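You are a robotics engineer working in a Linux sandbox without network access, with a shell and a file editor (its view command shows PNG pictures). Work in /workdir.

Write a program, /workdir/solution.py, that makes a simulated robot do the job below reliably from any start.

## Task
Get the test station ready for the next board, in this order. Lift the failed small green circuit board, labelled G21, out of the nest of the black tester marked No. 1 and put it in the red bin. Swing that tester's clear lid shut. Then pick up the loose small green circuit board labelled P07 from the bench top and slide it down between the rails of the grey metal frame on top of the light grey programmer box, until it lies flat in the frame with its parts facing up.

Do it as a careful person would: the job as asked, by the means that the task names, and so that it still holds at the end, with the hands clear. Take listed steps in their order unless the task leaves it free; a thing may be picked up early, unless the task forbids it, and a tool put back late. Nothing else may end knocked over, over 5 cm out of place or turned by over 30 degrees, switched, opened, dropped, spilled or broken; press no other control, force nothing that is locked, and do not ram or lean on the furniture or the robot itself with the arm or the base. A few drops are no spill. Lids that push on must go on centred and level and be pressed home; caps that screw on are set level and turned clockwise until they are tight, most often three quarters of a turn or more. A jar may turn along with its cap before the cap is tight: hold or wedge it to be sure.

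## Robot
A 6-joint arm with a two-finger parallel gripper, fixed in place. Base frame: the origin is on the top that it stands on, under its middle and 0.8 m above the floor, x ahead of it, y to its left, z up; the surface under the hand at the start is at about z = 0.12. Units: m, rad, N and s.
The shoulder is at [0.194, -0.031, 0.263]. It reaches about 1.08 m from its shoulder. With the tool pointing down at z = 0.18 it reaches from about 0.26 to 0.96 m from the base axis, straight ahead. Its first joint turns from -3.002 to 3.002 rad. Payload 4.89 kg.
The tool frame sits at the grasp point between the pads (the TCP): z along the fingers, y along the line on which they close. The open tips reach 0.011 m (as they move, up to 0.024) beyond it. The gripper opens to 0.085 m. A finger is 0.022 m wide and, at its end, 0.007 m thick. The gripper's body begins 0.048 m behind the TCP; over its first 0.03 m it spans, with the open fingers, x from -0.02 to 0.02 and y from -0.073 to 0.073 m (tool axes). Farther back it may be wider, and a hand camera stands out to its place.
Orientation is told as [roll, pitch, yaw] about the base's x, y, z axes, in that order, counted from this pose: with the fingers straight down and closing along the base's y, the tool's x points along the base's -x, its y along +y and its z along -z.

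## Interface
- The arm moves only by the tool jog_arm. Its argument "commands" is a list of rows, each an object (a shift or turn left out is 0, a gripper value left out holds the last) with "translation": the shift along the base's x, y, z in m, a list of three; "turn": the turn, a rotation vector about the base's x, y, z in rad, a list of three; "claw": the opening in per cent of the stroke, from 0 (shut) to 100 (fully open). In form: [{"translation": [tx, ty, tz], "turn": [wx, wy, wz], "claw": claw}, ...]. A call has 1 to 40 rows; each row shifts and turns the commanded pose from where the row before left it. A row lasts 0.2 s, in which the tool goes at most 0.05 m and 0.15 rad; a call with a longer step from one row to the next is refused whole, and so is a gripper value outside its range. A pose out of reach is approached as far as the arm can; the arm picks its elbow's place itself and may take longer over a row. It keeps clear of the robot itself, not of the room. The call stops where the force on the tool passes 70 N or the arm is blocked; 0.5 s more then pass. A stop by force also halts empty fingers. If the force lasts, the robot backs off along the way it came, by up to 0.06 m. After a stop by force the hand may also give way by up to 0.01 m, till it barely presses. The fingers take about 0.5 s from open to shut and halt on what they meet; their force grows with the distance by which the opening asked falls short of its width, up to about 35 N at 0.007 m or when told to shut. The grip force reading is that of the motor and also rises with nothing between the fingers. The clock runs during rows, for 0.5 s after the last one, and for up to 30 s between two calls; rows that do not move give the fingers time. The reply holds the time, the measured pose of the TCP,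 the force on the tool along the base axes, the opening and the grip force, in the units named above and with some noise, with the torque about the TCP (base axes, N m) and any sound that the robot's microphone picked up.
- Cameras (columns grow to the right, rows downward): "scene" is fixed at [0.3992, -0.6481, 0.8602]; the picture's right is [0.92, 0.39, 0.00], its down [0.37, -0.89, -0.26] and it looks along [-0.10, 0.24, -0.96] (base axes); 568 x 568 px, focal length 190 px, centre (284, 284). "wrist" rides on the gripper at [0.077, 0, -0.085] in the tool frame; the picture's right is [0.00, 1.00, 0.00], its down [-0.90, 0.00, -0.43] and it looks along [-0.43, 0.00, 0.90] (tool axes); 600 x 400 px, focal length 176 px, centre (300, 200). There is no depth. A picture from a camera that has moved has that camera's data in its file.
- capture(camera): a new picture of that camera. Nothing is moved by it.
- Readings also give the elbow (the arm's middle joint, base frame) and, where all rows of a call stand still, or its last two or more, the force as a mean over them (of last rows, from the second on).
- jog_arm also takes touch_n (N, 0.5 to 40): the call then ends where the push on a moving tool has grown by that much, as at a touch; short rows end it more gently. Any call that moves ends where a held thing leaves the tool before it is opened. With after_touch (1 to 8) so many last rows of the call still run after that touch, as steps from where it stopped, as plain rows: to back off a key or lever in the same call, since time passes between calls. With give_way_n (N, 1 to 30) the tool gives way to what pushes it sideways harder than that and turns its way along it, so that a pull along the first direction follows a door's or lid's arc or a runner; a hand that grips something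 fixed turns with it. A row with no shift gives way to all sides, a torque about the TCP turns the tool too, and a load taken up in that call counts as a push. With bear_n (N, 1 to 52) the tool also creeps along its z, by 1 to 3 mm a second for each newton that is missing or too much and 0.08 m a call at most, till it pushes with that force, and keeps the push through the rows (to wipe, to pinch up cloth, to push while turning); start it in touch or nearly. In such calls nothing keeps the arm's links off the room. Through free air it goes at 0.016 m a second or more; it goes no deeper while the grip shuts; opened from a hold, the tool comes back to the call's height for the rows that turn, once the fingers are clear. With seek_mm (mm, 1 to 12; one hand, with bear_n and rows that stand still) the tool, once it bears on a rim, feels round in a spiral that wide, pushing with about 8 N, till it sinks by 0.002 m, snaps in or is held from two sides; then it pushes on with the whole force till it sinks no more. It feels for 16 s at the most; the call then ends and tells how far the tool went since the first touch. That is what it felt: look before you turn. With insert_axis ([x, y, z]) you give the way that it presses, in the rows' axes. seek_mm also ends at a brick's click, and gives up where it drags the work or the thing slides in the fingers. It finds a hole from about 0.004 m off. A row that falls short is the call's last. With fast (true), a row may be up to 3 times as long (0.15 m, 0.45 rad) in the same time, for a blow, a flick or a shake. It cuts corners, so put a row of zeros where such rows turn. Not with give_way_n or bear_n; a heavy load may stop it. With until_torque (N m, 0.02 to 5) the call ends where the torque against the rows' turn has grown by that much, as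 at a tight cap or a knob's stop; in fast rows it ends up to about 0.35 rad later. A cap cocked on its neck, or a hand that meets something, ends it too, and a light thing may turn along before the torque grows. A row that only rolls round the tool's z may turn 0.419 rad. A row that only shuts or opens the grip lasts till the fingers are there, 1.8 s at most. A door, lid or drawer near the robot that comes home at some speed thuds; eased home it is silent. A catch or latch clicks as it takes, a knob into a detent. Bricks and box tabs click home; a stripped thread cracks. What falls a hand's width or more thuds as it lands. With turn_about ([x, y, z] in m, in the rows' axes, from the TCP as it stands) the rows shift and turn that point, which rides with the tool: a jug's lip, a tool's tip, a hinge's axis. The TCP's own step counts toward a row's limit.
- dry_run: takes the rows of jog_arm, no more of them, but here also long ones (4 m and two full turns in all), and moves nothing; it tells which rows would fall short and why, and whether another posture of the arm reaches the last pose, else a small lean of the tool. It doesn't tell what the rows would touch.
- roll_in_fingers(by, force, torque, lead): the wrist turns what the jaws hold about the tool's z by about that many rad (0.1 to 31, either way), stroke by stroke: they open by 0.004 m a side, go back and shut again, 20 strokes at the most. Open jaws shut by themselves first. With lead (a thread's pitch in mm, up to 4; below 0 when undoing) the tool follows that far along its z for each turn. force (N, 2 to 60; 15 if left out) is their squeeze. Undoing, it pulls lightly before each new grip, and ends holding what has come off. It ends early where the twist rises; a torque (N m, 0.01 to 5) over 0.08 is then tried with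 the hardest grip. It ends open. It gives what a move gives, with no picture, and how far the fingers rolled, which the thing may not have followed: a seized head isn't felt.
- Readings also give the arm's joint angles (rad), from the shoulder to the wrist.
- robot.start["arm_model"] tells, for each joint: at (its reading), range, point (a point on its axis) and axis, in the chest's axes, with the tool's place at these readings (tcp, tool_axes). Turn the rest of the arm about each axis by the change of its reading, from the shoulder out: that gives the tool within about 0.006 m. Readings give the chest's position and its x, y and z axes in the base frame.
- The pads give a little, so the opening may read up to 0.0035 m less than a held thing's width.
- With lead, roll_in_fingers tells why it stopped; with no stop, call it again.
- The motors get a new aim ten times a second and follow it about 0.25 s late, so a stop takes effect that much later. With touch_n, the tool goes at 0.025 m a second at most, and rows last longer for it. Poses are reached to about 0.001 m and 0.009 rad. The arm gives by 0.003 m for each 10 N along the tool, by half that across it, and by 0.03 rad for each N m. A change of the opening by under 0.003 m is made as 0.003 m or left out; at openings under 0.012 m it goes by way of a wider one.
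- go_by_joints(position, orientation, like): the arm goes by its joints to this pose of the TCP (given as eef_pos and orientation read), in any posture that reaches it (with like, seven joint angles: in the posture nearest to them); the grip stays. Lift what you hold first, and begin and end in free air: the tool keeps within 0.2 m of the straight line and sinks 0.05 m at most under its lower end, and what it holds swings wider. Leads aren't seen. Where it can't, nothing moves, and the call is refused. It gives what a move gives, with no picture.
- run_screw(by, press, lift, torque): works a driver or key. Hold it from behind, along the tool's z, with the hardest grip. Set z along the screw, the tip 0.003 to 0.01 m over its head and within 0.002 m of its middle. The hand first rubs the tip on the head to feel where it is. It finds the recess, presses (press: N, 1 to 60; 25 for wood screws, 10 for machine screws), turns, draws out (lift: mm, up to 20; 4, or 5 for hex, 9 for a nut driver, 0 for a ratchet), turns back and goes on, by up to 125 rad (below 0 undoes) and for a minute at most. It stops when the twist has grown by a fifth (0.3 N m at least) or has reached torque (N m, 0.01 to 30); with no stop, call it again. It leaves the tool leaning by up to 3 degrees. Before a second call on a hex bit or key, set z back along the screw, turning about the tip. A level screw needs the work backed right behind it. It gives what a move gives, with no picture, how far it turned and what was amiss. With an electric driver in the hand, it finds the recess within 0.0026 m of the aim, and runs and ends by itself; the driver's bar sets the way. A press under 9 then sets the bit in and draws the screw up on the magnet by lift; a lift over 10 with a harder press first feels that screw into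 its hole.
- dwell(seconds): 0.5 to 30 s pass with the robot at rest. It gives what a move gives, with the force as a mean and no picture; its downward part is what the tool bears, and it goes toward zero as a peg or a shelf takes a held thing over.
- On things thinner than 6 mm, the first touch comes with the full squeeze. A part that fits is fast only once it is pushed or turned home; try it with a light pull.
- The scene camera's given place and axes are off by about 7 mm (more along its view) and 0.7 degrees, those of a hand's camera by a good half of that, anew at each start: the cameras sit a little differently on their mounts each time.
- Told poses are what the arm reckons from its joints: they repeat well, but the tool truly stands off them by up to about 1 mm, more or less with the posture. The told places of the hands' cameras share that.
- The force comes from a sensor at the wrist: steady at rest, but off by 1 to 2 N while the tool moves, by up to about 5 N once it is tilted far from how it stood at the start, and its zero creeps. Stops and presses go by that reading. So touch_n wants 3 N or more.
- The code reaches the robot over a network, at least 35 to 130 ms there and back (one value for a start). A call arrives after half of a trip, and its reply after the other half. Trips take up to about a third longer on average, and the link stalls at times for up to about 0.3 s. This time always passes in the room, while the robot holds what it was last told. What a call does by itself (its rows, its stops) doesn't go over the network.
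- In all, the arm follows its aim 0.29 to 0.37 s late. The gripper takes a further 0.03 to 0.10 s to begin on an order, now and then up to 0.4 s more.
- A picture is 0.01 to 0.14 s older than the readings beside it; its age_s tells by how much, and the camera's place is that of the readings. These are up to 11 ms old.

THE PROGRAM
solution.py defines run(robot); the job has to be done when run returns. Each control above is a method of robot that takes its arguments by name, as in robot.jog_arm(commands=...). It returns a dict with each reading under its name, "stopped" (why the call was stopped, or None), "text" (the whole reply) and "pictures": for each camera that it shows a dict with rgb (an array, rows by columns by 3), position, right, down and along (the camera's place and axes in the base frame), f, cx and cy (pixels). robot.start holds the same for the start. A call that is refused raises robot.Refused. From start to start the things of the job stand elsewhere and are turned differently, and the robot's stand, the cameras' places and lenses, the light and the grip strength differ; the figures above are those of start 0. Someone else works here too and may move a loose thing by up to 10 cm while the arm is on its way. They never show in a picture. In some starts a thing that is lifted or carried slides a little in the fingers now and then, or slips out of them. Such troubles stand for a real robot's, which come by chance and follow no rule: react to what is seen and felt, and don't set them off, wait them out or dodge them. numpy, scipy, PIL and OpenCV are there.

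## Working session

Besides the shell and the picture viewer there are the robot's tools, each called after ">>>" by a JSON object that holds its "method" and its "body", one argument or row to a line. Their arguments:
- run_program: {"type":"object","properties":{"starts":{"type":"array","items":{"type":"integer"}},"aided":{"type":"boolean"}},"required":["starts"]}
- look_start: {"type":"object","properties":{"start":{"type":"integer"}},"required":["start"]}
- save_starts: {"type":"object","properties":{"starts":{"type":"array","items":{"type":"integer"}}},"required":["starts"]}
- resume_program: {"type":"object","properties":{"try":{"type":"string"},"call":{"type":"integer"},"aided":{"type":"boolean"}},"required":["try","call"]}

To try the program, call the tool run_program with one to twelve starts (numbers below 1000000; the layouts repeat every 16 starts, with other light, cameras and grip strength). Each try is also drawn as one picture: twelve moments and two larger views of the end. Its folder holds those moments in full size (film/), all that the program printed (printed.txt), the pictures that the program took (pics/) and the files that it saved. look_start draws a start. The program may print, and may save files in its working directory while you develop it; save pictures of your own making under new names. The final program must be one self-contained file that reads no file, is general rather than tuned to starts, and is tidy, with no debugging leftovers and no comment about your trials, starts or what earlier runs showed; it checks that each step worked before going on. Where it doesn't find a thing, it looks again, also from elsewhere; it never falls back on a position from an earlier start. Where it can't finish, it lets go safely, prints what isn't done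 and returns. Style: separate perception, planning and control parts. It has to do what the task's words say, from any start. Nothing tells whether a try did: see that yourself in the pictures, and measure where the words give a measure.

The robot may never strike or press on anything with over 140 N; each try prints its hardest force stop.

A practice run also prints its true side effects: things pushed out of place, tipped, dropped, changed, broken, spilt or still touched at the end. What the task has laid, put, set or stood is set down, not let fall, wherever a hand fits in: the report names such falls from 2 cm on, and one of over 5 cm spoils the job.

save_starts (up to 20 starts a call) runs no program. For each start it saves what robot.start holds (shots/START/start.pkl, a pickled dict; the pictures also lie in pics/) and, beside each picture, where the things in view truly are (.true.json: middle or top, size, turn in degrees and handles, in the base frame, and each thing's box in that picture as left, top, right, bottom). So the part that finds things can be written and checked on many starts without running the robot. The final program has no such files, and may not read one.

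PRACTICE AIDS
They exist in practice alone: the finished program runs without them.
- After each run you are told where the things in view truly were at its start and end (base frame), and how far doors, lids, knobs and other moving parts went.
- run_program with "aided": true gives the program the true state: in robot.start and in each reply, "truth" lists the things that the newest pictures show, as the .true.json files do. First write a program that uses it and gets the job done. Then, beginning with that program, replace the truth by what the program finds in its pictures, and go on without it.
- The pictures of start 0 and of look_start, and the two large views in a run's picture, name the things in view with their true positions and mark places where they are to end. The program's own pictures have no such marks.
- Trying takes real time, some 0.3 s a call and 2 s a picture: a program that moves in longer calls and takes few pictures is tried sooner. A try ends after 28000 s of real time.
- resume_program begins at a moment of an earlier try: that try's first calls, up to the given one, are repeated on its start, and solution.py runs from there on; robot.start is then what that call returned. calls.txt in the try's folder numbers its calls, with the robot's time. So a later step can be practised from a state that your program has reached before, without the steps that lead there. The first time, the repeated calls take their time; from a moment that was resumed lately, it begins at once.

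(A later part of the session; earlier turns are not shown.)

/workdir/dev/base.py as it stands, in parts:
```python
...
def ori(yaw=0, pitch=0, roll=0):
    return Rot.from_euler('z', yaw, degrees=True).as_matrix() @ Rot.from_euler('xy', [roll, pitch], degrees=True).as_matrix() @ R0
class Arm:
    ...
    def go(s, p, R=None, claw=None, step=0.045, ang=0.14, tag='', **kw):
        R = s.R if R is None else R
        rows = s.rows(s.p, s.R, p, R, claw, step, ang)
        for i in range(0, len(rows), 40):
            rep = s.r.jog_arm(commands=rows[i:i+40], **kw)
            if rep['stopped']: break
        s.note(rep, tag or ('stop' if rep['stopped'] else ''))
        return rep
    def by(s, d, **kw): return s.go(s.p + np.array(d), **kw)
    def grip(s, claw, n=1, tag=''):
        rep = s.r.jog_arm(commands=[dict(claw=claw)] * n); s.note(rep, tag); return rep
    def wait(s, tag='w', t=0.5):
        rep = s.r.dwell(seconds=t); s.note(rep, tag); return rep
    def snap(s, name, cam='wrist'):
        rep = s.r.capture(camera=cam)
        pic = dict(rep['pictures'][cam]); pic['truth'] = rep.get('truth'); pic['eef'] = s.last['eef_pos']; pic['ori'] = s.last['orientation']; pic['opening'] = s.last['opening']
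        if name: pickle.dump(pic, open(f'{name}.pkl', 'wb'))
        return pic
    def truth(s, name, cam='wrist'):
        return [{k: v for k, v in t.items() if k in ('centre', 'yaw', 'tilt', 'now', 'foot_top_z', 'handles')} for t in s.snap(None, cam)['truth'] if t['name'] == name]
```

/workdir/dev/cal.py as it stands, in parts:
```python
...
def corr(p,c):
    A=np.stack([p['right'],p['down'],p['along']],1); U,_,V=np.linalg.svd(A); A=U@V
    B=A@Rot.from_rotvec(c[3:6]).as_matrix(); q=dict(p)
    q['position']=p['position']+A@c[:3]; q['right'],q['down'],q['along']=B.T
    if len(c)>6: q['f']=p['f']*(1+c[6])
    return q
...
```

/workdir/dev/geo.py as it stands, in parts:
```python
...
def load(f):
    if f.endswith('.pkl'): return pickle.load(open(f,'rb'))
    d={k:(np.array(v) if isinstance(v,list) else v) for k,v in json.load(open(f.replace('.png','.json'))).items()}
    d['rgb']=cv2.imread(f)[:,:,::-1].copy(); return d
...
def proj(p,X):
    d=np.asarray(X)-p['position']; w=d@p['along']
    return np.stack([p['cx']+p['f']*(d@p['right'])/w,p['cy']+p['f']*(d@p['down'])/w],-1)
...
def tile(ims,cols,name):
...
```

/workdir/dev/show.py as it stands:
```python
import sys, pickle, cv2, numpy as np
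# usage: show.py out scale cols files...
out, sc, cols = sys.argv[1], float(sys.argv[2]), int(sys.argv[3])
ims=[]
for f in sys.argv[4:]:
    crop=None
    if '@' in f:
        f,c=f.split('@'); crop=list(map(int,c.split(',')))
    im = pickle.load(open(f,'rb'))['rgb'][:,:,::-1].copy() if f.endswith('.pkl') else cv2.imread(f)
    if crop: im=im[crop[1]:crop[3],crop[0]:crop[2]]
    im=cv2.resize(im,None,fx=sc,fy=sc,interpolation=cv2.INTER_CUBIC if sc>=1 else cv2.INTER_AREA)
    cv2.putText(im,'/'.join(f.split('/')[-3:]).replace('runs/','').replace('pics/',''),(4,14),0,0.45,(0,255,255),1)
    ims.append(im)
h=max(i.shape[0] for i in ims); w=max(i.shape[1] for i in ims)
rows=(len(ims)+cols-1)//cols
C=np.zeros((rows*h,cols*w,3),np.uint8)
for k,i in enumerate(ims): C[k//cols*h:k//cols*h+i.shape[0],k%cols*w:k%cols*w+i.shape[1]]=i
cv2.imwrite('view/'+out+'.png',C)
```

```bash
cd /workdir; cat dev/e5.py; cat dev/e7.py; cat dev/cal.py
```

```text
def Rax(ax, d): return Rot.from_euler(ax, d, degrees=True).as_matrix()
def wrap_to(yaw, lo): return (yaw - lo) % 360 + lo
def turn_to(a, p, yaw0, yaw1, **kw):
    n = int(abs(yaw1 - yaw0) // 120) + 1; p0 = a.p.copy()
    for i in range(1, n + 1): a.go(p0 + (np.array(p) - p0) * i / n, ori(yaw0 + (yaw1 - yaw0) * i / n), **kw)
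def run(robot):
    a = Arm(robot); T = robot.start['truth']
    get = lambda n: [t for t in T if t['name'] == n]
    g = np.array([t for t in get('circuit board') if 0.1 < t['centre'][2] < 0.2][0]['centre'])
    p7 = [t for t in get('circuit board') if t['centre'][2] < 0.1][0]
    b = get('reject bin')[0]; lid = get('far tester lid')[0]; nest = np.array(get('programmer nest')[0]['top'])
    # G21
    a.go([g[0], g[1] + 0.016, 0.30], ori(-90), claw=82); a.snap('g0')
    a.go([g[0], g[1] + 0.016, 0.19], ori(-90)); a.snap('g1')
    a.go([g[0], g[1] + 0.016, 0.142 - 0.004 + 0.02], ori(-90), step=0.004, touch_n=3, tag='down'); a.snap('g2')
    a.grip(0, tag='grip'); a.snap('g3')
    a.by([0, 0, 0.03], step=0.005, tag='lift'); a.snap('g4'); print(a.truth('circuit board')[:1])
    a.by([0, 0, 0.13]); a.snap('g5')
    a.go([0.3, -0.4, 0.33], ori(-90))
    c = np.array(b['centre']); yaw = wrap_to(b['yaw'], -180); yaw = yaw - 180 if yaw > 0 else yaw
    turn_to(a, [c[0], c[1], 0.3], -90, yaw); a.snap('g6')
    R = ori(yaw) @ Rax('y', -14); print('camera side z', R[2, 0])
    u = ori(yaw)[:, 0]; tip = np.array([c[0], c[1], 0]) + 0.031 * u
    a.go(tip + [0, 0, 0.16] - 0.02 * R[:, 2], R, tag='over'); a.snap('g7')
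    a.go(tip + [0, 0, 0.0] - 0.02 * R[:, 2], R, step=0.005, touch_n=3, tag='bin'); a.snap('g8'); print(a.truth('circuit board')[:2])
    a.grip(82, tag='open'); a.snap('g9'); print(a.truth('circuit board')[:2], a.truth('reject bin'))
    a.by([0, 0, 0.2]); a.go([c[0], c[1], 0.3], ori(yaw)); a.snap('g10')
    turn_to(a, [0.35, -0.45, 0.38], yaw, -90)
    # lid
    piv = np.array(lid['pivot']); piv[1] += 0.002
    def bar(ang):
        t = np.radians(158.2 - ang); return piv + 0.169 * np.array([np.cos(t), 0, np.sin(t)])
    def tool(beta, lean): return Rax('y', beta) @ Rax('x', -lean) @ ori(-90)
    R = tool(30, 20); z = R[:, 2]
    a.go(bar(128) - z * 0.10, R, claw=26, tag='pre'); a.snap('p0')
    a.go(bar(128) - z * 0.012, R, step=0.005, touch_n=4, tag='in'); a.snap('p1')
    a.grip(0, tag='grip'); a.snap('p2')
    for ang in (120, 110, 100, 90, 80, 70, 60, 45, 30, 20, 10, 5, 2, 0):
        R = tool(30 * max(0, (ang - 30) / 98), 20); z = R[:, 2]
        a.go(bar(ang) - z * 0.012, R, step=0.01, tag='%d' % ang); print('     ', a.truth('far tester lid'))
        if ang in (100, 70, 30):
            a.grip(20); a.wait('loose', 1); print('     ', a.truth('far tester lid')); a.grip(0)
    a.snap('p3')
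    a.by([0, 0, -0.006], step=0.001, touch_n=15, tag='press'); print('     ', a.truth('far tester lid'))
    a.grip(30, tag='open')
    a.by(-z * 0.08, tag='up'); a.snap('p4'); print('     ', a.truth('far tester lid'))
    a.go([0.25, -0.6, 0.35], ori(-90)); a.snap('p5')
    # P07
    c = np.array(p7['centre']); yaw = wrap_to(p7['yaw'] + 90, -225)
    along = Rax('z', p7['yaw'])[:, 1]; c = c - 0.016 * along
    turn_to(a, [c[0], c[1], 0.3], -90, yaw, claw=80); a.snap('q0')
    a.go([c[0], c[1], 0.05], ori(yaw)); a.snap('q1')
    a.go([c[0], c[1], 0.0], ori(yaw), step=0.004, touch_n=3, tag='bench'); a.snap('q2')
    a.by([0, 0, 0.0013], claw=73, tag='c1')
    a.by([0, 0, 0.0011], claw=0, tag='c2'); a.wait(); a.snap('q3')
    a.by([0, 0, 0.03], step=0.005, tag='lift'); a.snap('q4'); print(a.truth('circuit board')[:2])
    a.by([0, 0, 0.25], tag='up'); a.snap('q5')
    turn_to(a, [nest[0] - 0.016, nest[1], 0.29], yaw, 0); a.snap('q6')
    a.go([nest[0] - 0.016, nest[1], 0.245], ori(0), tag='over'); a.snap('q7'); print(a.truth('circuit board')[:3])
    a.go([nest[0] - 0.016, nest[1], 0.22], ori(0), step=0.002, touch_n=3, tag='rail'); a.snap('q8'); print(a.truth('circuit board')[:3])
    a.grip(76, tag='open'); a.snap('q9'); print(a.truth('circuit board')[:3])
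    a.by([0, 0, 0.08]); a.snap('q10')
def turn_to(a, p, yaw0, yaw1, **kw):
    n = int(abs(yaw1 - yaw0) // 120) + 1; p0 = a.p.copy()
    for i in range(1, n + 1): a.go(p0 + (np.array(p) - p0) * i / n, ori(yaw0 + (yaw1 - yaw0) * i / n), **kw)
def run(robot):
    a = Arm(robot); T = robot.start['truth']
    get = lambda n: [t for t in T if t['name'] == n]
    g = np.array([t for t in get('circuit board') if 0.1 < t['centre'][2] < 0.2][0]['centre']); g[2] = 0
    f = np.array(get('programmer nest')[0]['top']); f[2] = 0
    b = np.array(get('reject bin')[0]['centre']); b[2] = 0
    a.go([0.27, -0.52, 0.45], ori(0)); a.snap('v0')
    a.go(f + [0.04, 0, 0.30], ori(0)); a.snap('f0')
    a.go(f + [0.01, 0, 0.26], ori(0)); a.snap('f1')
    a.go(f + [0, -0.02, 0.30], ori(-90)); a.snap('f2')
    a.go(f + [-0.06, 0, 0.28], ori(-180)); a.snap('f3')
    a.go(g + [0, -0.02, 0.33], ori(-90)); a.snap('t0')
    a.go(g + [0, -0.02, 0.22], ori(-90)); a.snap('t1')
    a.go(g + [0, -0.02, 0.18], ori(-90)); a.snap('t2')
    a.go(g + [0.02, 0, 0.22], ori(0)); a.snap('t3')
    a.go(g + [0.02, 0, 0.35], ori(0)); a.snap('t4')
    a.go([0.42, -0.3, 0.40], ori(0)); a.snap('v1')
    a.go([0.44, -0.02, 0.40], ori(0)); a.snap('v2')
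    a.go([0.40, 0.15, 0.40], ori(0)); a.snap('v3')
    a.go(b + [0.02, 0, 0.30], ori(0)); a.snap('b0')
    a.go(b + [0.0, -0.03, 0.30], ori(-90)); pic = a.snap('b1')
    ps = [t for t in pic['truth'] + a.snap('s', 'scene')['truth'] + T if t['name'] == 'circuit board' and t['centre'][2] < 0.1]
    p = np.array(ps[0]['centre']); p[2] = 0
    a.go(p + [0, -0.03, 0.28], ori(-90)); a.snap('p0')
    a.go(p + [0.03, 0, 0.28], ori(0))
    a.go(p + [0.03, 0, 0.19], ori(0)); a.snap('p1')
import sys; sys.path.insert(0,'/workdir/dev')
from geo import *
from scipy.optimize import least_squares
from scipy.spatial.transform import Rotation as Rot
def corr(p,c):
    A=np.stack([p['right'],p['down'],p['along']],1); U,_,V=np.linalg.svd(A); A=U@V
    B=A@Rot.from_rotvec(c[3:6]).as_matrix(); q=dict(p)
    q['position']=p['position']+A@c[:3]; q['right'],q['down'],q['along']=B.T
    if len(c)>6: q['f']=p['f']*(1+c[6])
    return q
def dot(p,X,r,sig=0.0012):
    res=0.00025
    im=ortho(p,X,r+0.004,res,grid=0).astype(np.float32).mean(2)
    n=int(0.008/res); g=(np.arange(n)+.5)*res-0.004; T=-np.exp(-(g[:,None]**2+g[None]**2)/2/sig**2).astype(np.float32)
    S=cv2.matchTemplate(im,T-T.mean(),cv2.TM_CCORR); j,i=np.unravel_index(S.argmax(),S.shape)
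    if min(i,j)==0 or max(i,j)==S.shape[0]-1: return None
    di=(S[j,i-1]-S[j,i+1])/2/(S[j,i-1]-2*S[j,i]+S[j,i+1]); dj=(S[j-1,i]-S[j+1,i])/2/(S[j-1,i]-2*S[j,i]+S[j+1,i])
    m=(S.shape[0]-1)/2
    return proj(p,np.array(X)+[(i+di-m)*res,-(j+dj-m)*res,0])
OFF={0:(0,0),1:(-0.1,-0.05),5:(-0.05,0),6:(-0.05,-0.05)}
def calib(s):
    R=f'/workdir/runs/009_start{s}/'; P=[load(R+f'f{k}.pkl') for k in range(4)]
    F=np.array([0.301+OFF[s][0],-0.462+OFF[s][1],0.212])
    M=np.array([[x,y,0] for y in(-0.039,0.039) for x in(-0.039,-0.013,0.013,0.039)])
    x=np.zeros(9)
    for r in (0.009,0.003,0.002):
        obs=[]
        for p in P:
            q=corr(p,x[:6])
            for m in M:
                uv=dot(q,F+[x[6],x[7],0]+Rot.from_euler('z',x[8]).apply(m),r)
                if uv is not None: obs.append((p,m,uv))
        def f(x): return np.concatenate([proj(corr(p,x[:6]),F+[x[6],x[7],0]+Rot.from_euler('z',x[8]).apply(m))-uv for p,m,uv in obs]+[x[:3]/0.004*0.2,x[3:6]/0.007*0.2])
        o=least_squares(f,x,loss='cauchy',f_scale=0.5,x_scale=0.001); x=o.x
    print(s,len(obs),x*1000,'med',np.median(abs(o.fun)),'max',abs(o.fun).max())
    return x,F+[x[6],x[7],0]
if __name__=='__main__':
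    C={s:calib(s) for s in OFF}; pickle.dump(C,open('/workdir/dev/cal.pkl','wb'))
    ims=[]
    for s,k in ((6,'f0'),(5,'f2')):
        p=corr(load(f'/workdir/runs/009_start{s}/{k}.pkl'),C[s][0][:6]); ims.append(ortho(p,C[s][1]+[-0.06,0.05,-0.012],0.15,0.0004,grid=0.02))
    for s,k in ((6,'t4'),(1,'t0')):
        p=corr(load(f'/workdir/runs/009_start{s}/{k}.pkl'),C[s][0][:6]); ims.append(ortho(p,[0.164+OFF[s][0],-0.728+OFF[s][1],0.122],0.2,0.000533,grid=0.02))
    tile(ims,2,'a')
```

```bash
cd /workdir; python dev/show.py a 1 2 runs/009_start0/{v0,f0,t4,v1,v2,b0,p0,p1}.pkl; ls shots/0 shots/0/pics; python - <<'E'
import json
for t in json.load(open('/workdir/shots/0/pics/000_scene.true.json')) if True else []:
    print(t)
E
```

```text
shots/0:
pics
start.pkl

shots/0/pics:
000_scene.json
000_scene.png
000_scene.true.json
000_wrist.json
000_wrist.png
000_wrist.true.json
time_s
things
```

View /workdir/view/a.png

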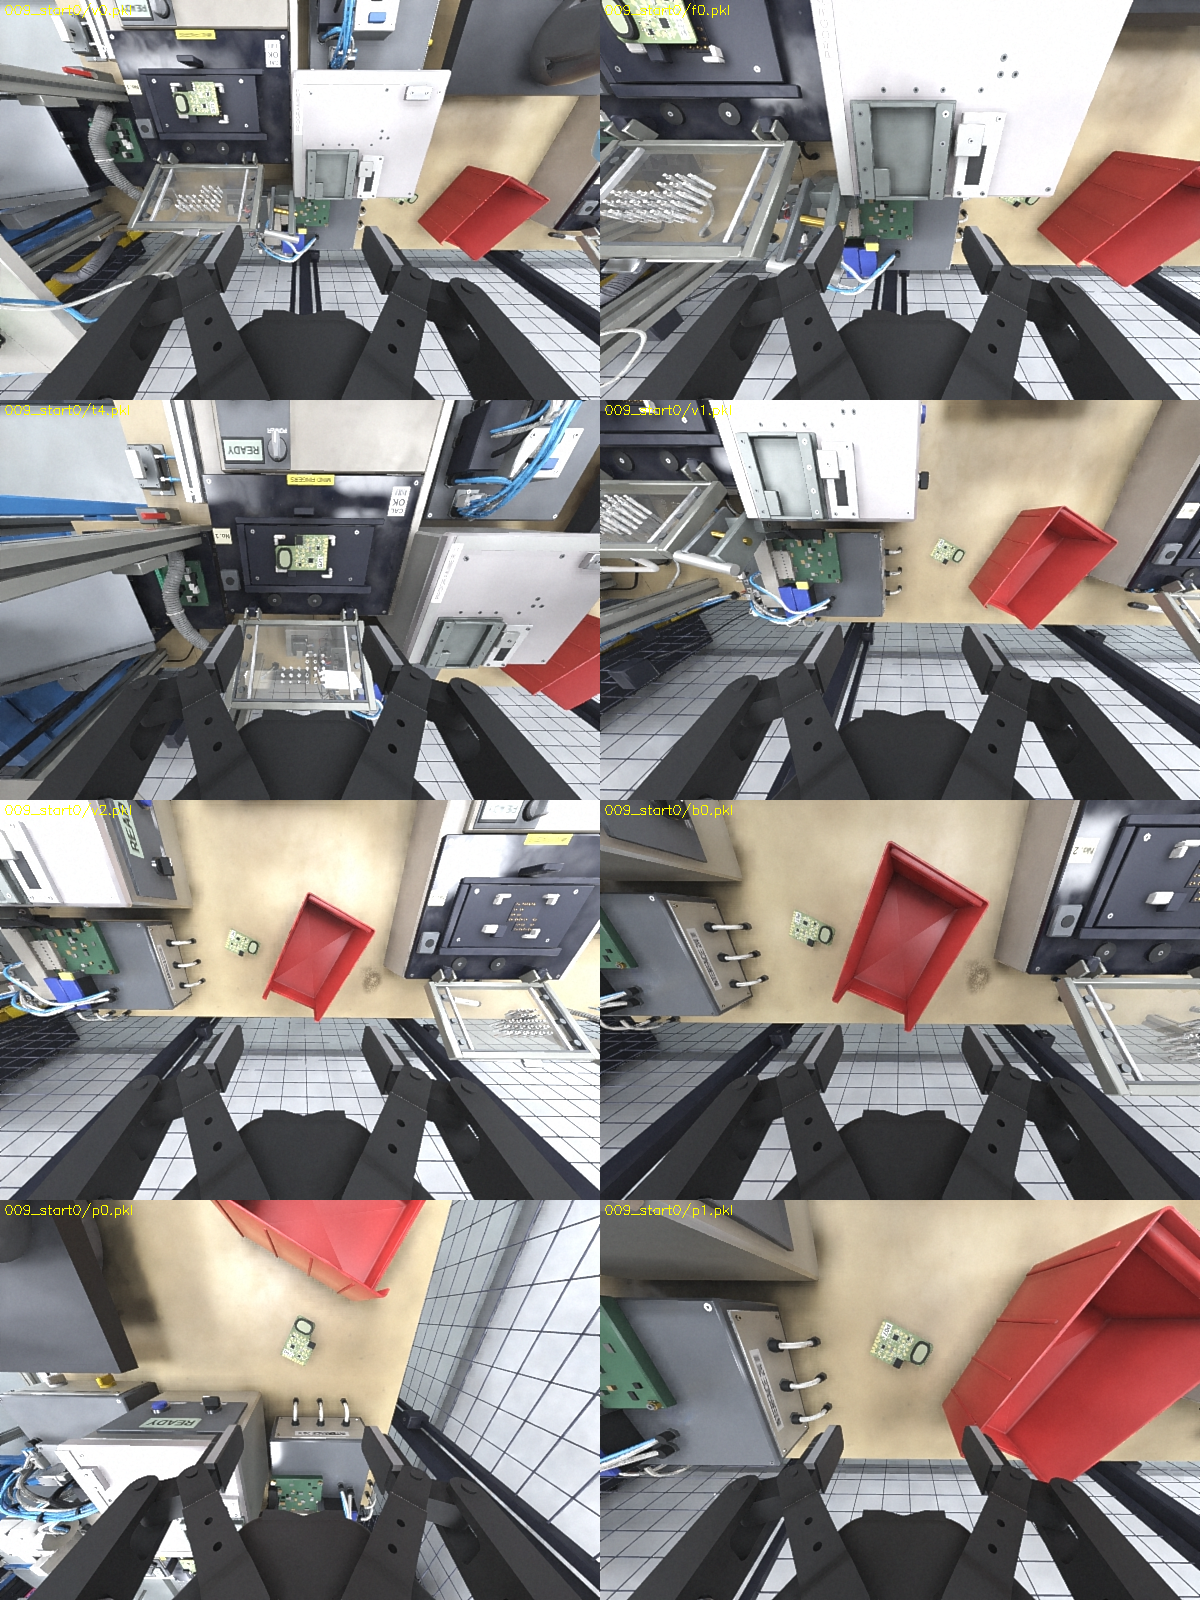

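```bash
cd /workdir; python - <<'E'
import json
for t in json.load(open('/workdir/shots/0/pics/000_scene.true.json'))['things']:
    print({k:v for k,v in t.items() if k!='box'})
E
```

```text
{'name': 'circuit board', 'centre': [0.164, -0.728, 0.147], 'size': [0.056, 0.084, 0.01], 'yaw': 180.0, 'tilt': 0, 'foot_top_z': [0.142, 0.153]}
{'name': 'reject bin', 'centre': [0.461, 0.007, 0.063], 'size': [0.15, 0.235, 0.125], 'yaw': 64.0, 'tilt': 0, 'foot_top_z': [0.0, 0.125], 'handles': [[0.564, -0.043, 0.065]]}
{'name': 'far tester lid', 'centre': [0.35, -0.727, 0.202], 'handles': [[0.421, -0.728, 0.23]], 'moves': 'turns', 'axis': [0.0, 1.0, 0.0], 'pivot': [0.275, -0.73, 0.145], 'now': 128.0, 'shut_open': [0.0, 128.0]}
{'name': 'circuit board', 'centre': [0.436, -0.177, 0.005], 'size': [0.056, 0.084, 0.01], 'yaw': -26.0, 'tilt': 0, 'foot_top_z': [0.0, 0.011]}
{'name': 'programmer nest', 'top': [0.301, -0.462, 0.204], 'size': [0.06, 0.088], 'yaw': -90.0}
```

```bash
cd /workdir; cat > dev/e8.py <<'E'
def Rax(ax, d): return Rot.from_euler(ax, d, degrees=True).as_matrix()
def wrap_to(yaw, lo): return (yaw - lo) % 360 + lo
def turn_to(a, p, yaw0, yaw1, **kw):
    n = int(abs(yaw1 - yaw0) // 120) + 1; p0 = a.p.copy()
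    for i in range(1, n + 1): a.go(p0 + (np.array(p) - p0) * i / n, ori(yaw0 + (yaw1 - yaw0) * i / n), **kw)
def run(robot):
    a = Arm(robot); T = robot.start['truth']
    get = lambda n: [t for t in T if t['name'] == n]
    nest = np.array(get('programmer nest')[0]['top'])
    a.go([0.35, -0.25, 0.4], ori(0))
    p7 = [t for t in a.truth('circuit board') if t['centre'][2] < 0.1][0]
    c = np.array(p7['centre']); yaw = wrap_to(p7['yaw'] + 90, -225)
    along = Rax('z', p7['yaw'])[:, 1]; c = c - 0.016 * along
    turn_to(a, [c[0], c[1], 0.3], 0, yaw, claw=80); a.snap('q0'); print(a.truth('circuit board'))
    a.go([c[0], c[1], 0.04], ori(yaw)); a.snap('q1')
    a.go([c[0], c[1], 0.0], ori(yaw), step=0.002, touch_n=3, tag='bench'); a.wait(); a.snap('q2')
    a.by([0, 0, 0.001], tag='u'); a.wait()
    a.by([0, 0, 0.001], tag='u'); a.wait()
    a.by([0, 0, 0.001], claw=73, tag='c1'); a.wait()
    a.by([0, 0, 0.0005], claw=57, tag='c2'); a.wait(); a.snap('q3'); print(a.truth('circuit board'))
    a.by([0, 0, 0.03], step=0.005, tag='lift'); a.snap('q4'); print(a.truth('circuit board')[:2])
    a.by([0, 0, 0.25], tag='up'); a.snap('q5')
    turn_to(a, [nest[0] - 0.016, nest[1], 0.29], yaw, 0); a.snap('q6')
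    a.go([nest[0] - 0.016, nest[1], 0.245], ori(0), tag='over'); a.snap('q7'); print(a.truth('circuit board')[:3])
    a.go([nest[0] - 0.016, nest[1], 0.22], ori(0), step=0.002, touch_n=3, tag='rail'); a.snap('q8'); print(a.truth('circuit board')[:3])
    a.grip(72, tag='open'); a.snap('q9'); print(a.truth('circuit board')[:3])
    a.by([0, 0, 0.06]); a.snap('q10'); print(a.truth('circuit board')[:3])
E
cat dev/base.py dev/e8.py > solution.py
```

```text
(no output)
```

>>> {"method": "run_program", "body": {
  "starts": [0],
  "aided": true
}}

```text
start 0: the program ran to its end; ended at 33 s after 39 calls; force stops 0; side effects: none; picture: runs/010_start0/film.png
truly, at the start (base frame, m): circuit board middle [0.164, -0.728, 0.147], turned 180.0 degrees; reject bin middle [0.461, 0.007, 0.063], turned 64.0 degrees; far tester lid middle [0.35, -0.727, 0.202], turned to 128.0 degrees (shut 0.0, open 128.0); circuit board middle [0.436, -0.177, 0.005], turned -26.0 degrees; programmer nest top [0.301, -0.462, 0.204], turned -90.0 degrees
truly, at the end (base frame, m): circuit board middle [0.164, -0.728, 0.147], turned 180.0 degrees; reject bin middle [0.461, 0.007, 0.063], turned 64.0 degrees; far tester lid middle [0.35, -0.727, 0.202], turned to 128.0 degrees (shut 0.0, open 128.0); circuit board middle [0.3, -0.461, 0.209], turned -90.0 degrees; programmer nest top [0.301, -0.462, 0.204], turned -90.0 degrees; far tester probe nest middle [0.175, -0.716, 0.129], slid to -0.0 (shut 0.0, open 0.004); thing middle [0.45, -0.722, 0.045], turned 180.0 degrees; far tester power switch middle [0.026, -0.763, 0.136], turned to 90.0 degrees (shut 0.0, open 90.0); thing middle [0.619, -0.57, 0.042], turned 180.0 degrees
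truly, parts that move: far tester lid turns from 0 (shut) to 128 (open) degrees: 128 at the start, 128 to 128 on the way, 128 at the end; programmer power switch turns from 0 (shut) to 90 (open) degrees: 90 at the start, 90 to 90 on the way, 90 at the end; programmer write button slides from 0 (shut) to 4 (open) mm: -0 at the start, -0 to -0 on the way, -0 at the end; turner jaw switch turns from 0 (shut) to 90 (open) degrees: 0 at the start, 0 to 0 on the way, 0 at the end; far tester probe nest slides from 0 (shut) to 4 (open) mm: -0 at the start, -0 to -0 on the way, -0 at the end; far tester power switch turns from 0 (shut) to 90 (open) degrees: 90 at the start, 90 to 90 on the way, 90 at the end
.0179] [0.0, -0.005, 1.124] F [-0.2, 0.1, 0.5] M [0.03, -0.03, -0.01] op 0.0681 0.0  
u t=14.6 [0.4287, -0.1911, 0.0187] [0.0, -0.005, 1.124] F [-0.5, 0.2, 0.1] M [0.0, -0.06, 0.01] op 0.0681 0.1  
w t=15.6 [0.4287, -0.1911, 0.0187] [0.0, -0.005, 1.124] F [-0.3, 0.4, -0.2] M [-0.03, -0.02, 0.01] op 0.0681 0.0  
c1 t=16.5 [0.4286, -0.191, 0.0198] [0.0, -0.005, 1.124] F [-0.2, 0.1, -0.2] M [0.03, -0.02, 0.0] op 0.0621 0.0  
w t=17.6 [0.4286, -0.191, 0.0198] [0.0, -0.005, 1.124] F [-0.4, -0.1, -0.2] M [0.05, -0.05, 0.01] op 0.0621 0.1  
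c2 t=19.4 [0.4285, -0.1909, 0.0201] [0.0, -0.005, 1.124] F [-0.3, 0.1, 0.0] M [0.01, -0.04, 0.01] op 0.0559 34.1  
w t=20.4 [0.4285, -0.1909, 0.0201] [0.0, -0.005, 1.124] F [-0.4, 0.2, 0.2] M [0.0, -0.03, 0.01] op 0.0559 34.0  
[{'centre': [0.164, -0.728, 0.147], 'yaw': 180.0, 'tilt': 0, 'foot_top_z': [0.142, 0.153]}, {'centre': [0.435, -0.177, 0.005], 'yaw': -26.0, 'tilt': 0, 'foot_top_z': [0.0, 0.011]}]
lift t=22.5 [0.4285, -0.191, 0.0499] [0.0, -0.005, 1.124] F [-0.3, -0.1, -0.3] M [0.03, -0.03, -0.01] op 0.0559 34.2  
[{'centre': [0.164, -0.728, 0.147], 'yaw': 180.0, 'tilt': 0, 'foot_top_z': [0.142, 0.153]}, {'centre': [0.435, -0.177, 0.035], 'yaw': -26.0, 'tilt': 0, 'foot_top_z': [0.03, 0.04]}]
up t=24.5 [0.4284, -0.1906, 0.3013] [-0.002, -0.005, 1.124] F [0.1, 0.2, -0.8] M [-0.01, 0.01, -0.02] op 0.0559 34.4  
over t=28.1 [0.2848, -0.4615, 0.2447] [0.002, 0.001, 0.005] F [0.1, -0.2, 0.2] M [0.05, 0.01, 0.01] op 0.0559 33.6  
[{'centre': [0.164, -0.728, 0.147], 'yaw': 180.0, 'tilt': 0, 'foot_top_z': [0.142, 0.153]}, {'centre': [0.3, -0.461, 0.23], 'yaw': -90.0, 'tilt': 0, 'foot_top_z': [0.224, 0.236]}]
rail t=30.6 [0.2848, -0.4615, 0.232] [0.002, 0.001, 0.005] F [0.0, 0.4, 1.1] M [-0.06, 0.01, 0.02] op 0.0559 34.4 stopped in row 9: the force on the tool changed by as much a 
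[{'centre': [0.164, -0.728, 0.147], 'yaw': 180.0, 'tilt': 0, 'foot_top_z': [0.142, 0.153]}, {'centre': [0.301, -0.461, 0.217], 'yaw': -90.0, 'tilt': 0, 'foot_top_z': [0.212, 0.223]}]
open t=31.9 [0.2849, -0.4615, 0.232] [0.002, 0.0, -0.003] F [0.2, 0.4, 0.4] M [-0.01, 0.02, 0.03] op 0.0621 0.1  
[{'centre': [0.164, -0.728, 0.147], 'yaw': 180.0, 'tilt': 0, 'foot_top_z': [0.142, 0.153]}, {'centre': [0.3, -0.461, 0.209], 'yaw': -90.0, 'tilt': 0, 'foot_top_z': [0.204, 0.215]}]
[{'centre': [0.164, -0.728, 0.147], 'yaw': 180.0, 'tilt': 0, 'foot_top_z': [0.142, 0.153]}, {'centre': [0.3, -0.461, 0.209], 'yaw': -90.0, 'tilt': 0, 'foot_top_z': [0.204, 0.215]}]
```

```bash
cd /workdir; head -8 runs/010_start0/printed.txt | cut -c1-250; python dev/show.py a 2 3 runs/010_start0/{q1,q3,q5,q7,q8,q10}.pkl@170,50,430,300; cat > /tmp/x.py <<'E'
import sys,pickle,cv2
sys.path.insert(0,'dev')
from geo import *
ims=[cv2.resize(load(f'runs/010_start0/{k}.pkl')['rgb'][60:300,170:430,::-1],None,fx=2,fy=2,interpolation=cv2.INTER_CUBIC) for k in 'q1 q3 q5 q7 q8 q10'.split()]
tile(ims,3,'a')
E
python /tmp/x.py
```

```text
[{'centre': [0.164, -0.728, 0.147], 'yaw': 180.0, 'tilt': 0, 'foot_top_z': [0.142, 0.153]}, {'centre': [0.436, -0.177, 0.005], 'yaw': -26.0, 'tilt': 0, 'foot_top_z': [0.0, 0.011]}]
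bench t=10.5 [0.4283, -0.1911, 0.0167] [0.0, -0.005, 1.124] F [0.0, 0.3, 0.9] M [-0.03, -0.02, 0.02] op 0.0681 0.1 stopped in row 15: the force on the tool changed by as much  
w t=11.6 [0.4283, -0.1911, 0.0167] [0.0, -0.005, 1.124] F [-0.3, 0.4, 0.6] M [-0.06, -0.06, 0.0] op 0.0681 0.1  
u t=12.6 [0.4285, -0.1912, 0.0178] [0.0, -0.005, 1.124] F [-0.1, 0.3, 0.3] M [0.0, -0.01, 0.0] op 0.0681 0.2  
w t=13.6 [0.4286, -0.1913, 0.0179] [0.0, -0.005, 1.124] F [-0.2, 0.1, 0.5] M [0.03, -0.03, -0.01] op 0.0681 0.0  
u t=14.6 [0.4287, -0.1911, 0.0187] [0.0, -0.005, 1.124] F [-0.5, 0.2, 0.1] M [0.0, -0.06, 0.01] op 0.0681 0.1  
w t=15.6 [0.4287, -0.1911, 0.0187] [0.0, -0.005, 1.124] F [-0.3, 0.4, -0.2] M [-0.03, -0.02, 0.01] op 0.0681 0.0  
c1 t=16.5 [0.4286, -0.191, 0.0198] [0.0, -0.005, 1.124] F [-0.2, 0.1, -0.2] M [0.03, -0.02, 0.0] op 0.0621 0.0  
```

View /workdir/view/a.png

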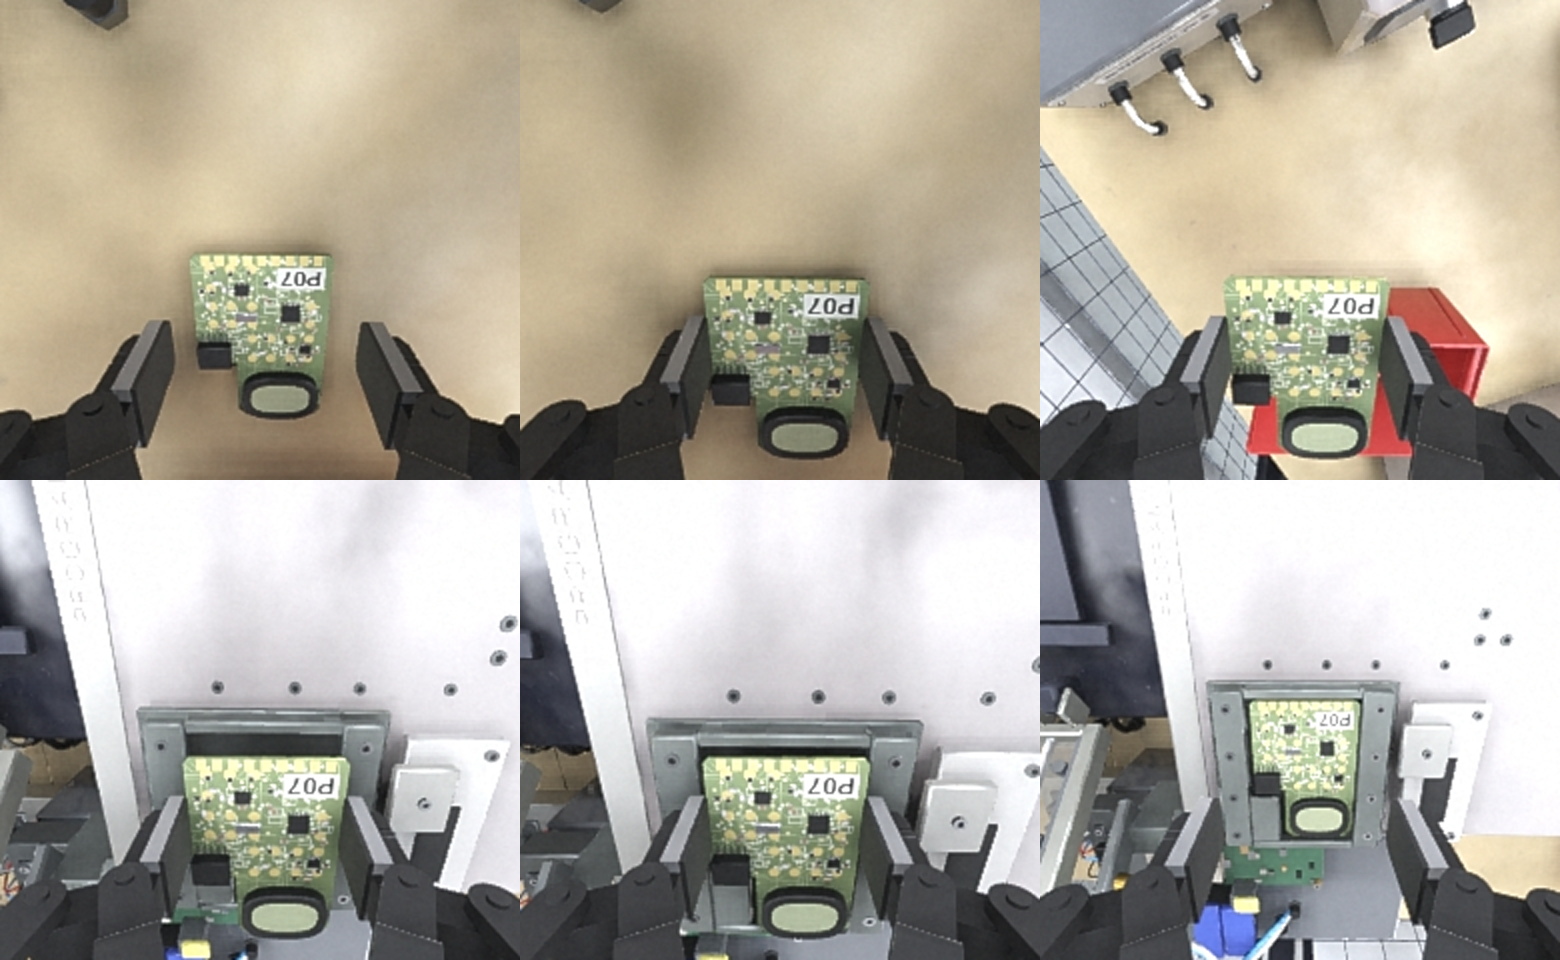

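```bash
cd /workdir; cat > dev/wire.py <<'E'
import sys; sys.path.insert(0,'/workdir/dev')
from cal import *
C=pickle.load(open('/workdir/dev/cal.pkl','rb'))
def view(s,k): return corr(load(f'/workdir/runs/009_start{s}/{k}.pkl'),C[s][0][:6])
def draw(p,segs,sc=2,col=(0,255,0),im=None):
    if im is None: im=cv2.resize(p['rgb'][:,:,::-1],None,fx=sc,fy=sc,interpolation=cv2.INTER_CUBIC)
    for a,b in segs:
        X=np.linspace(a,b,30); ok=(X-p['position'])@p['along']>0.03
        if ok.sum()<2: continue
        uv=np.clip(proj(p,X[ok])*sc-.5,-5000,5000)
        cv2.polylines(im,[np.round(uv*8).astype(np.int32)],False,col,1,cv2.LINE_AA,3)
    return im
def box(lo,hi,o=(0,0,0),R=np.eye(3)):
    P=[np.array([[lo[0],hi[0]][i],[lo[1],hi[1]][j],[lo[2],hi[2]][k]]) for i in(0,1) for j in(0,1) for k in (0,1)]
    P=[np.array(o)+R@q for q in P]
    return [(P[a],P[b]) for a in range(8) for b in range(a) if bin(a^b).count('1')==1]
E
cat > /tmp/x.py <<'E'
import sys; sys.path.insert(0,'/workdir/dev')
from wire import *
B=[((-.17,-.072,0),(.048,.178,.2)),((.08,-.1,0),(.28,.12,.07)),((.1,.12,0),(.26,.16,.055)),((-.45,.68,0),(.19,1.0,.12)),((.16,.70,.13),(.34,.96,.28))]
ims=[]
for s,k in ((0,'v1'),(0,'p0'),(1,'v2'),(0,'v3')):
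    p=view(s,k); F=C[s][1]*[1,1,0]
    ims.append(draw(p,sum([box(a,b,F) for a,b in B],[]),1.6)[:420])
tile(ims,2,'a')
E
python /tmp/x.py
```

```text
(no output)
```

View /workdir/view/a.png

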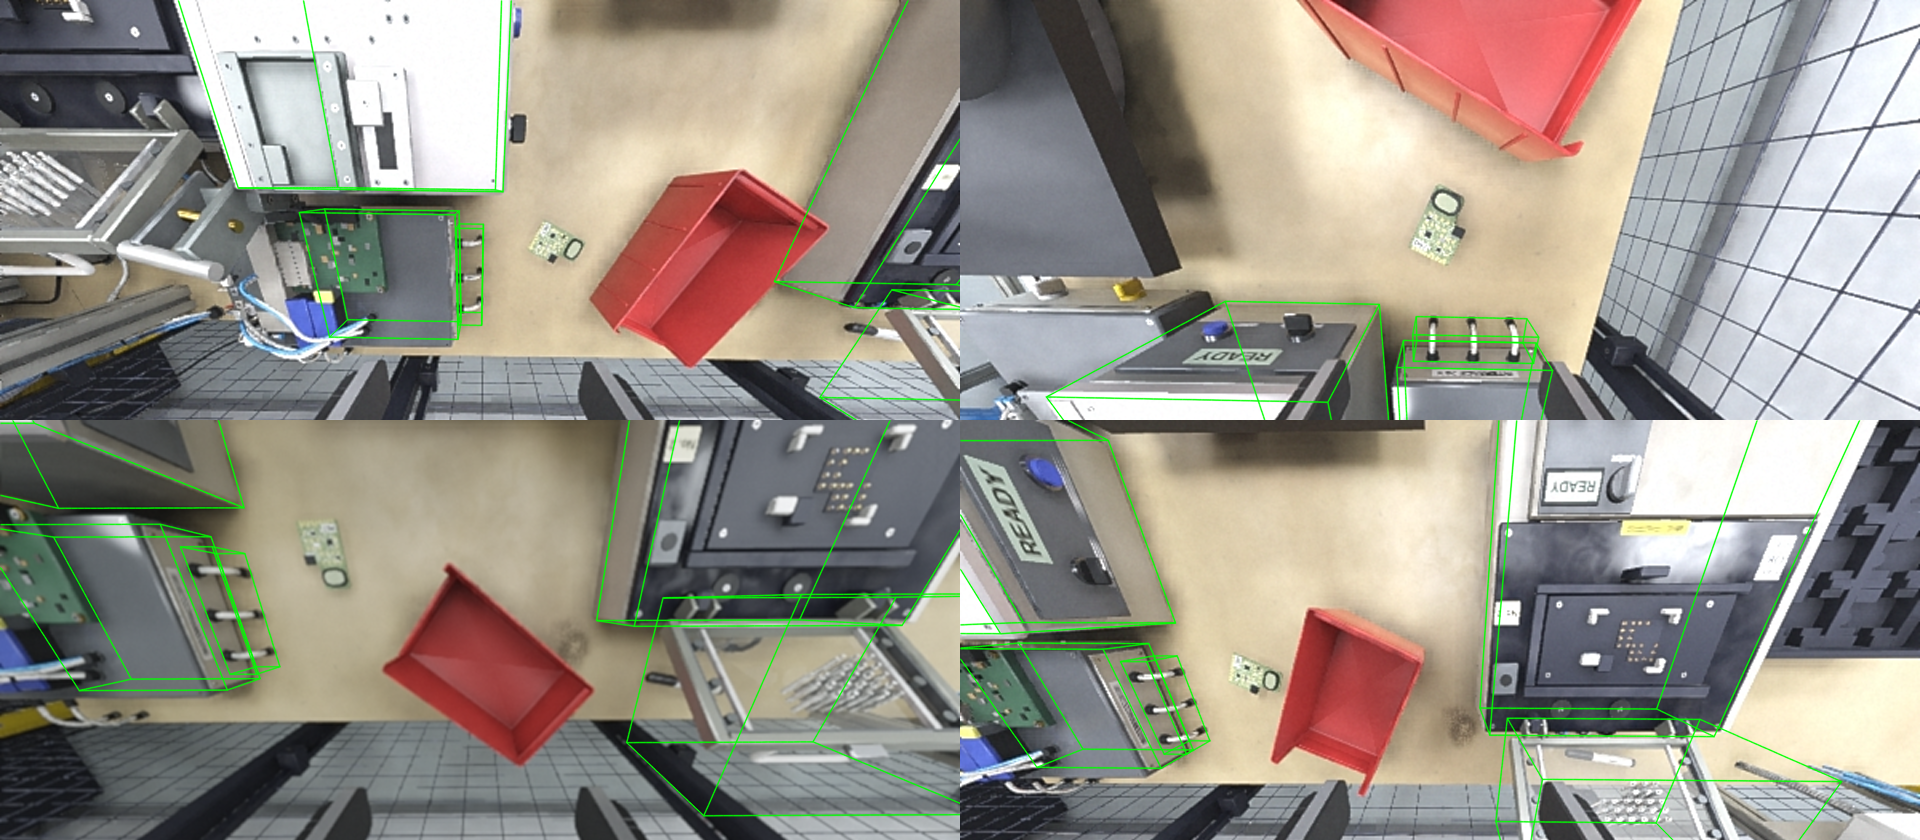

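```bash
cd /workdir; cat > /tmp/x.py <<'E'
import sys; sys.path.insert(0,'/workdir/dev')
from wire import *
def crop(p,x0,y0,x1,y1,sc):
    im=cv2.resize(p['rgb'][y0:y1,x0:x1,::-1],None,fx=sc,fy=sc,interpolation=cv2.INTER_CUBIC)
    for u in range((x0//20+1)*20,x1,20):
        cv2.putText(im,str(u),(int((u-x0)*sc)-10,10),0,0.35,(255,255,0),1)
        for v in range((y0//20+1)*20,y1,20): cv2.drawMarker(im,(int((u-x0)*sc),int((v-y0)*sc)),(255,255,0),cv2.MARKER_CROSS,5,1)
    for v in range((y0//20+1)*20,y1,20): cv2.putText(im,str(v),(0,int((v-y0)*sc)+3),0,0.35,(255,255,0),1)
    return im
tile([crop(view(0,'v0'),220,150,400,280,4),crop(view(0,'v1'),60,100,320,230,4),crop(view(0,'b0'),210,30,390,240,4),crop(view(0,'b1'),180,30,440,240,4)],2,'a')
print(view(0,'b0')['truth'][:3])
E
python /tmp/x.py | cut -c1-600
```

```text
[{'name': 'circuit board', 'centre': [0.164, -0.728, 0.147], 'size': [0.056, 0.084, 0.01], 'yaw': 180.0, 'tilt': 0, 'foot_top_z': [0.142, 0.153]}, {'name': 'reject bin', 'centre': [0.461, 0.007, 0.063], 'size': [0.15, 0.235, 0.125], 'yaw': 64.0, 'tilt': 0, 'foot_top_z': [0.0, 0.125], 'handles': [[0.564, -0.043, 0.065]]}, {'name': 'far tester lid', 'centre': [0.35, -0.727, 0.202], 'handles': [[0.421, -0.728, 0.23]], 'moves': 'turns', 'axis': [0.0, 1.0, 0.0], 'pivot': [0.275, -0.73, 0.145], 'now': 128.0, 'shut_open': [0.0, 128.0]}]
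```

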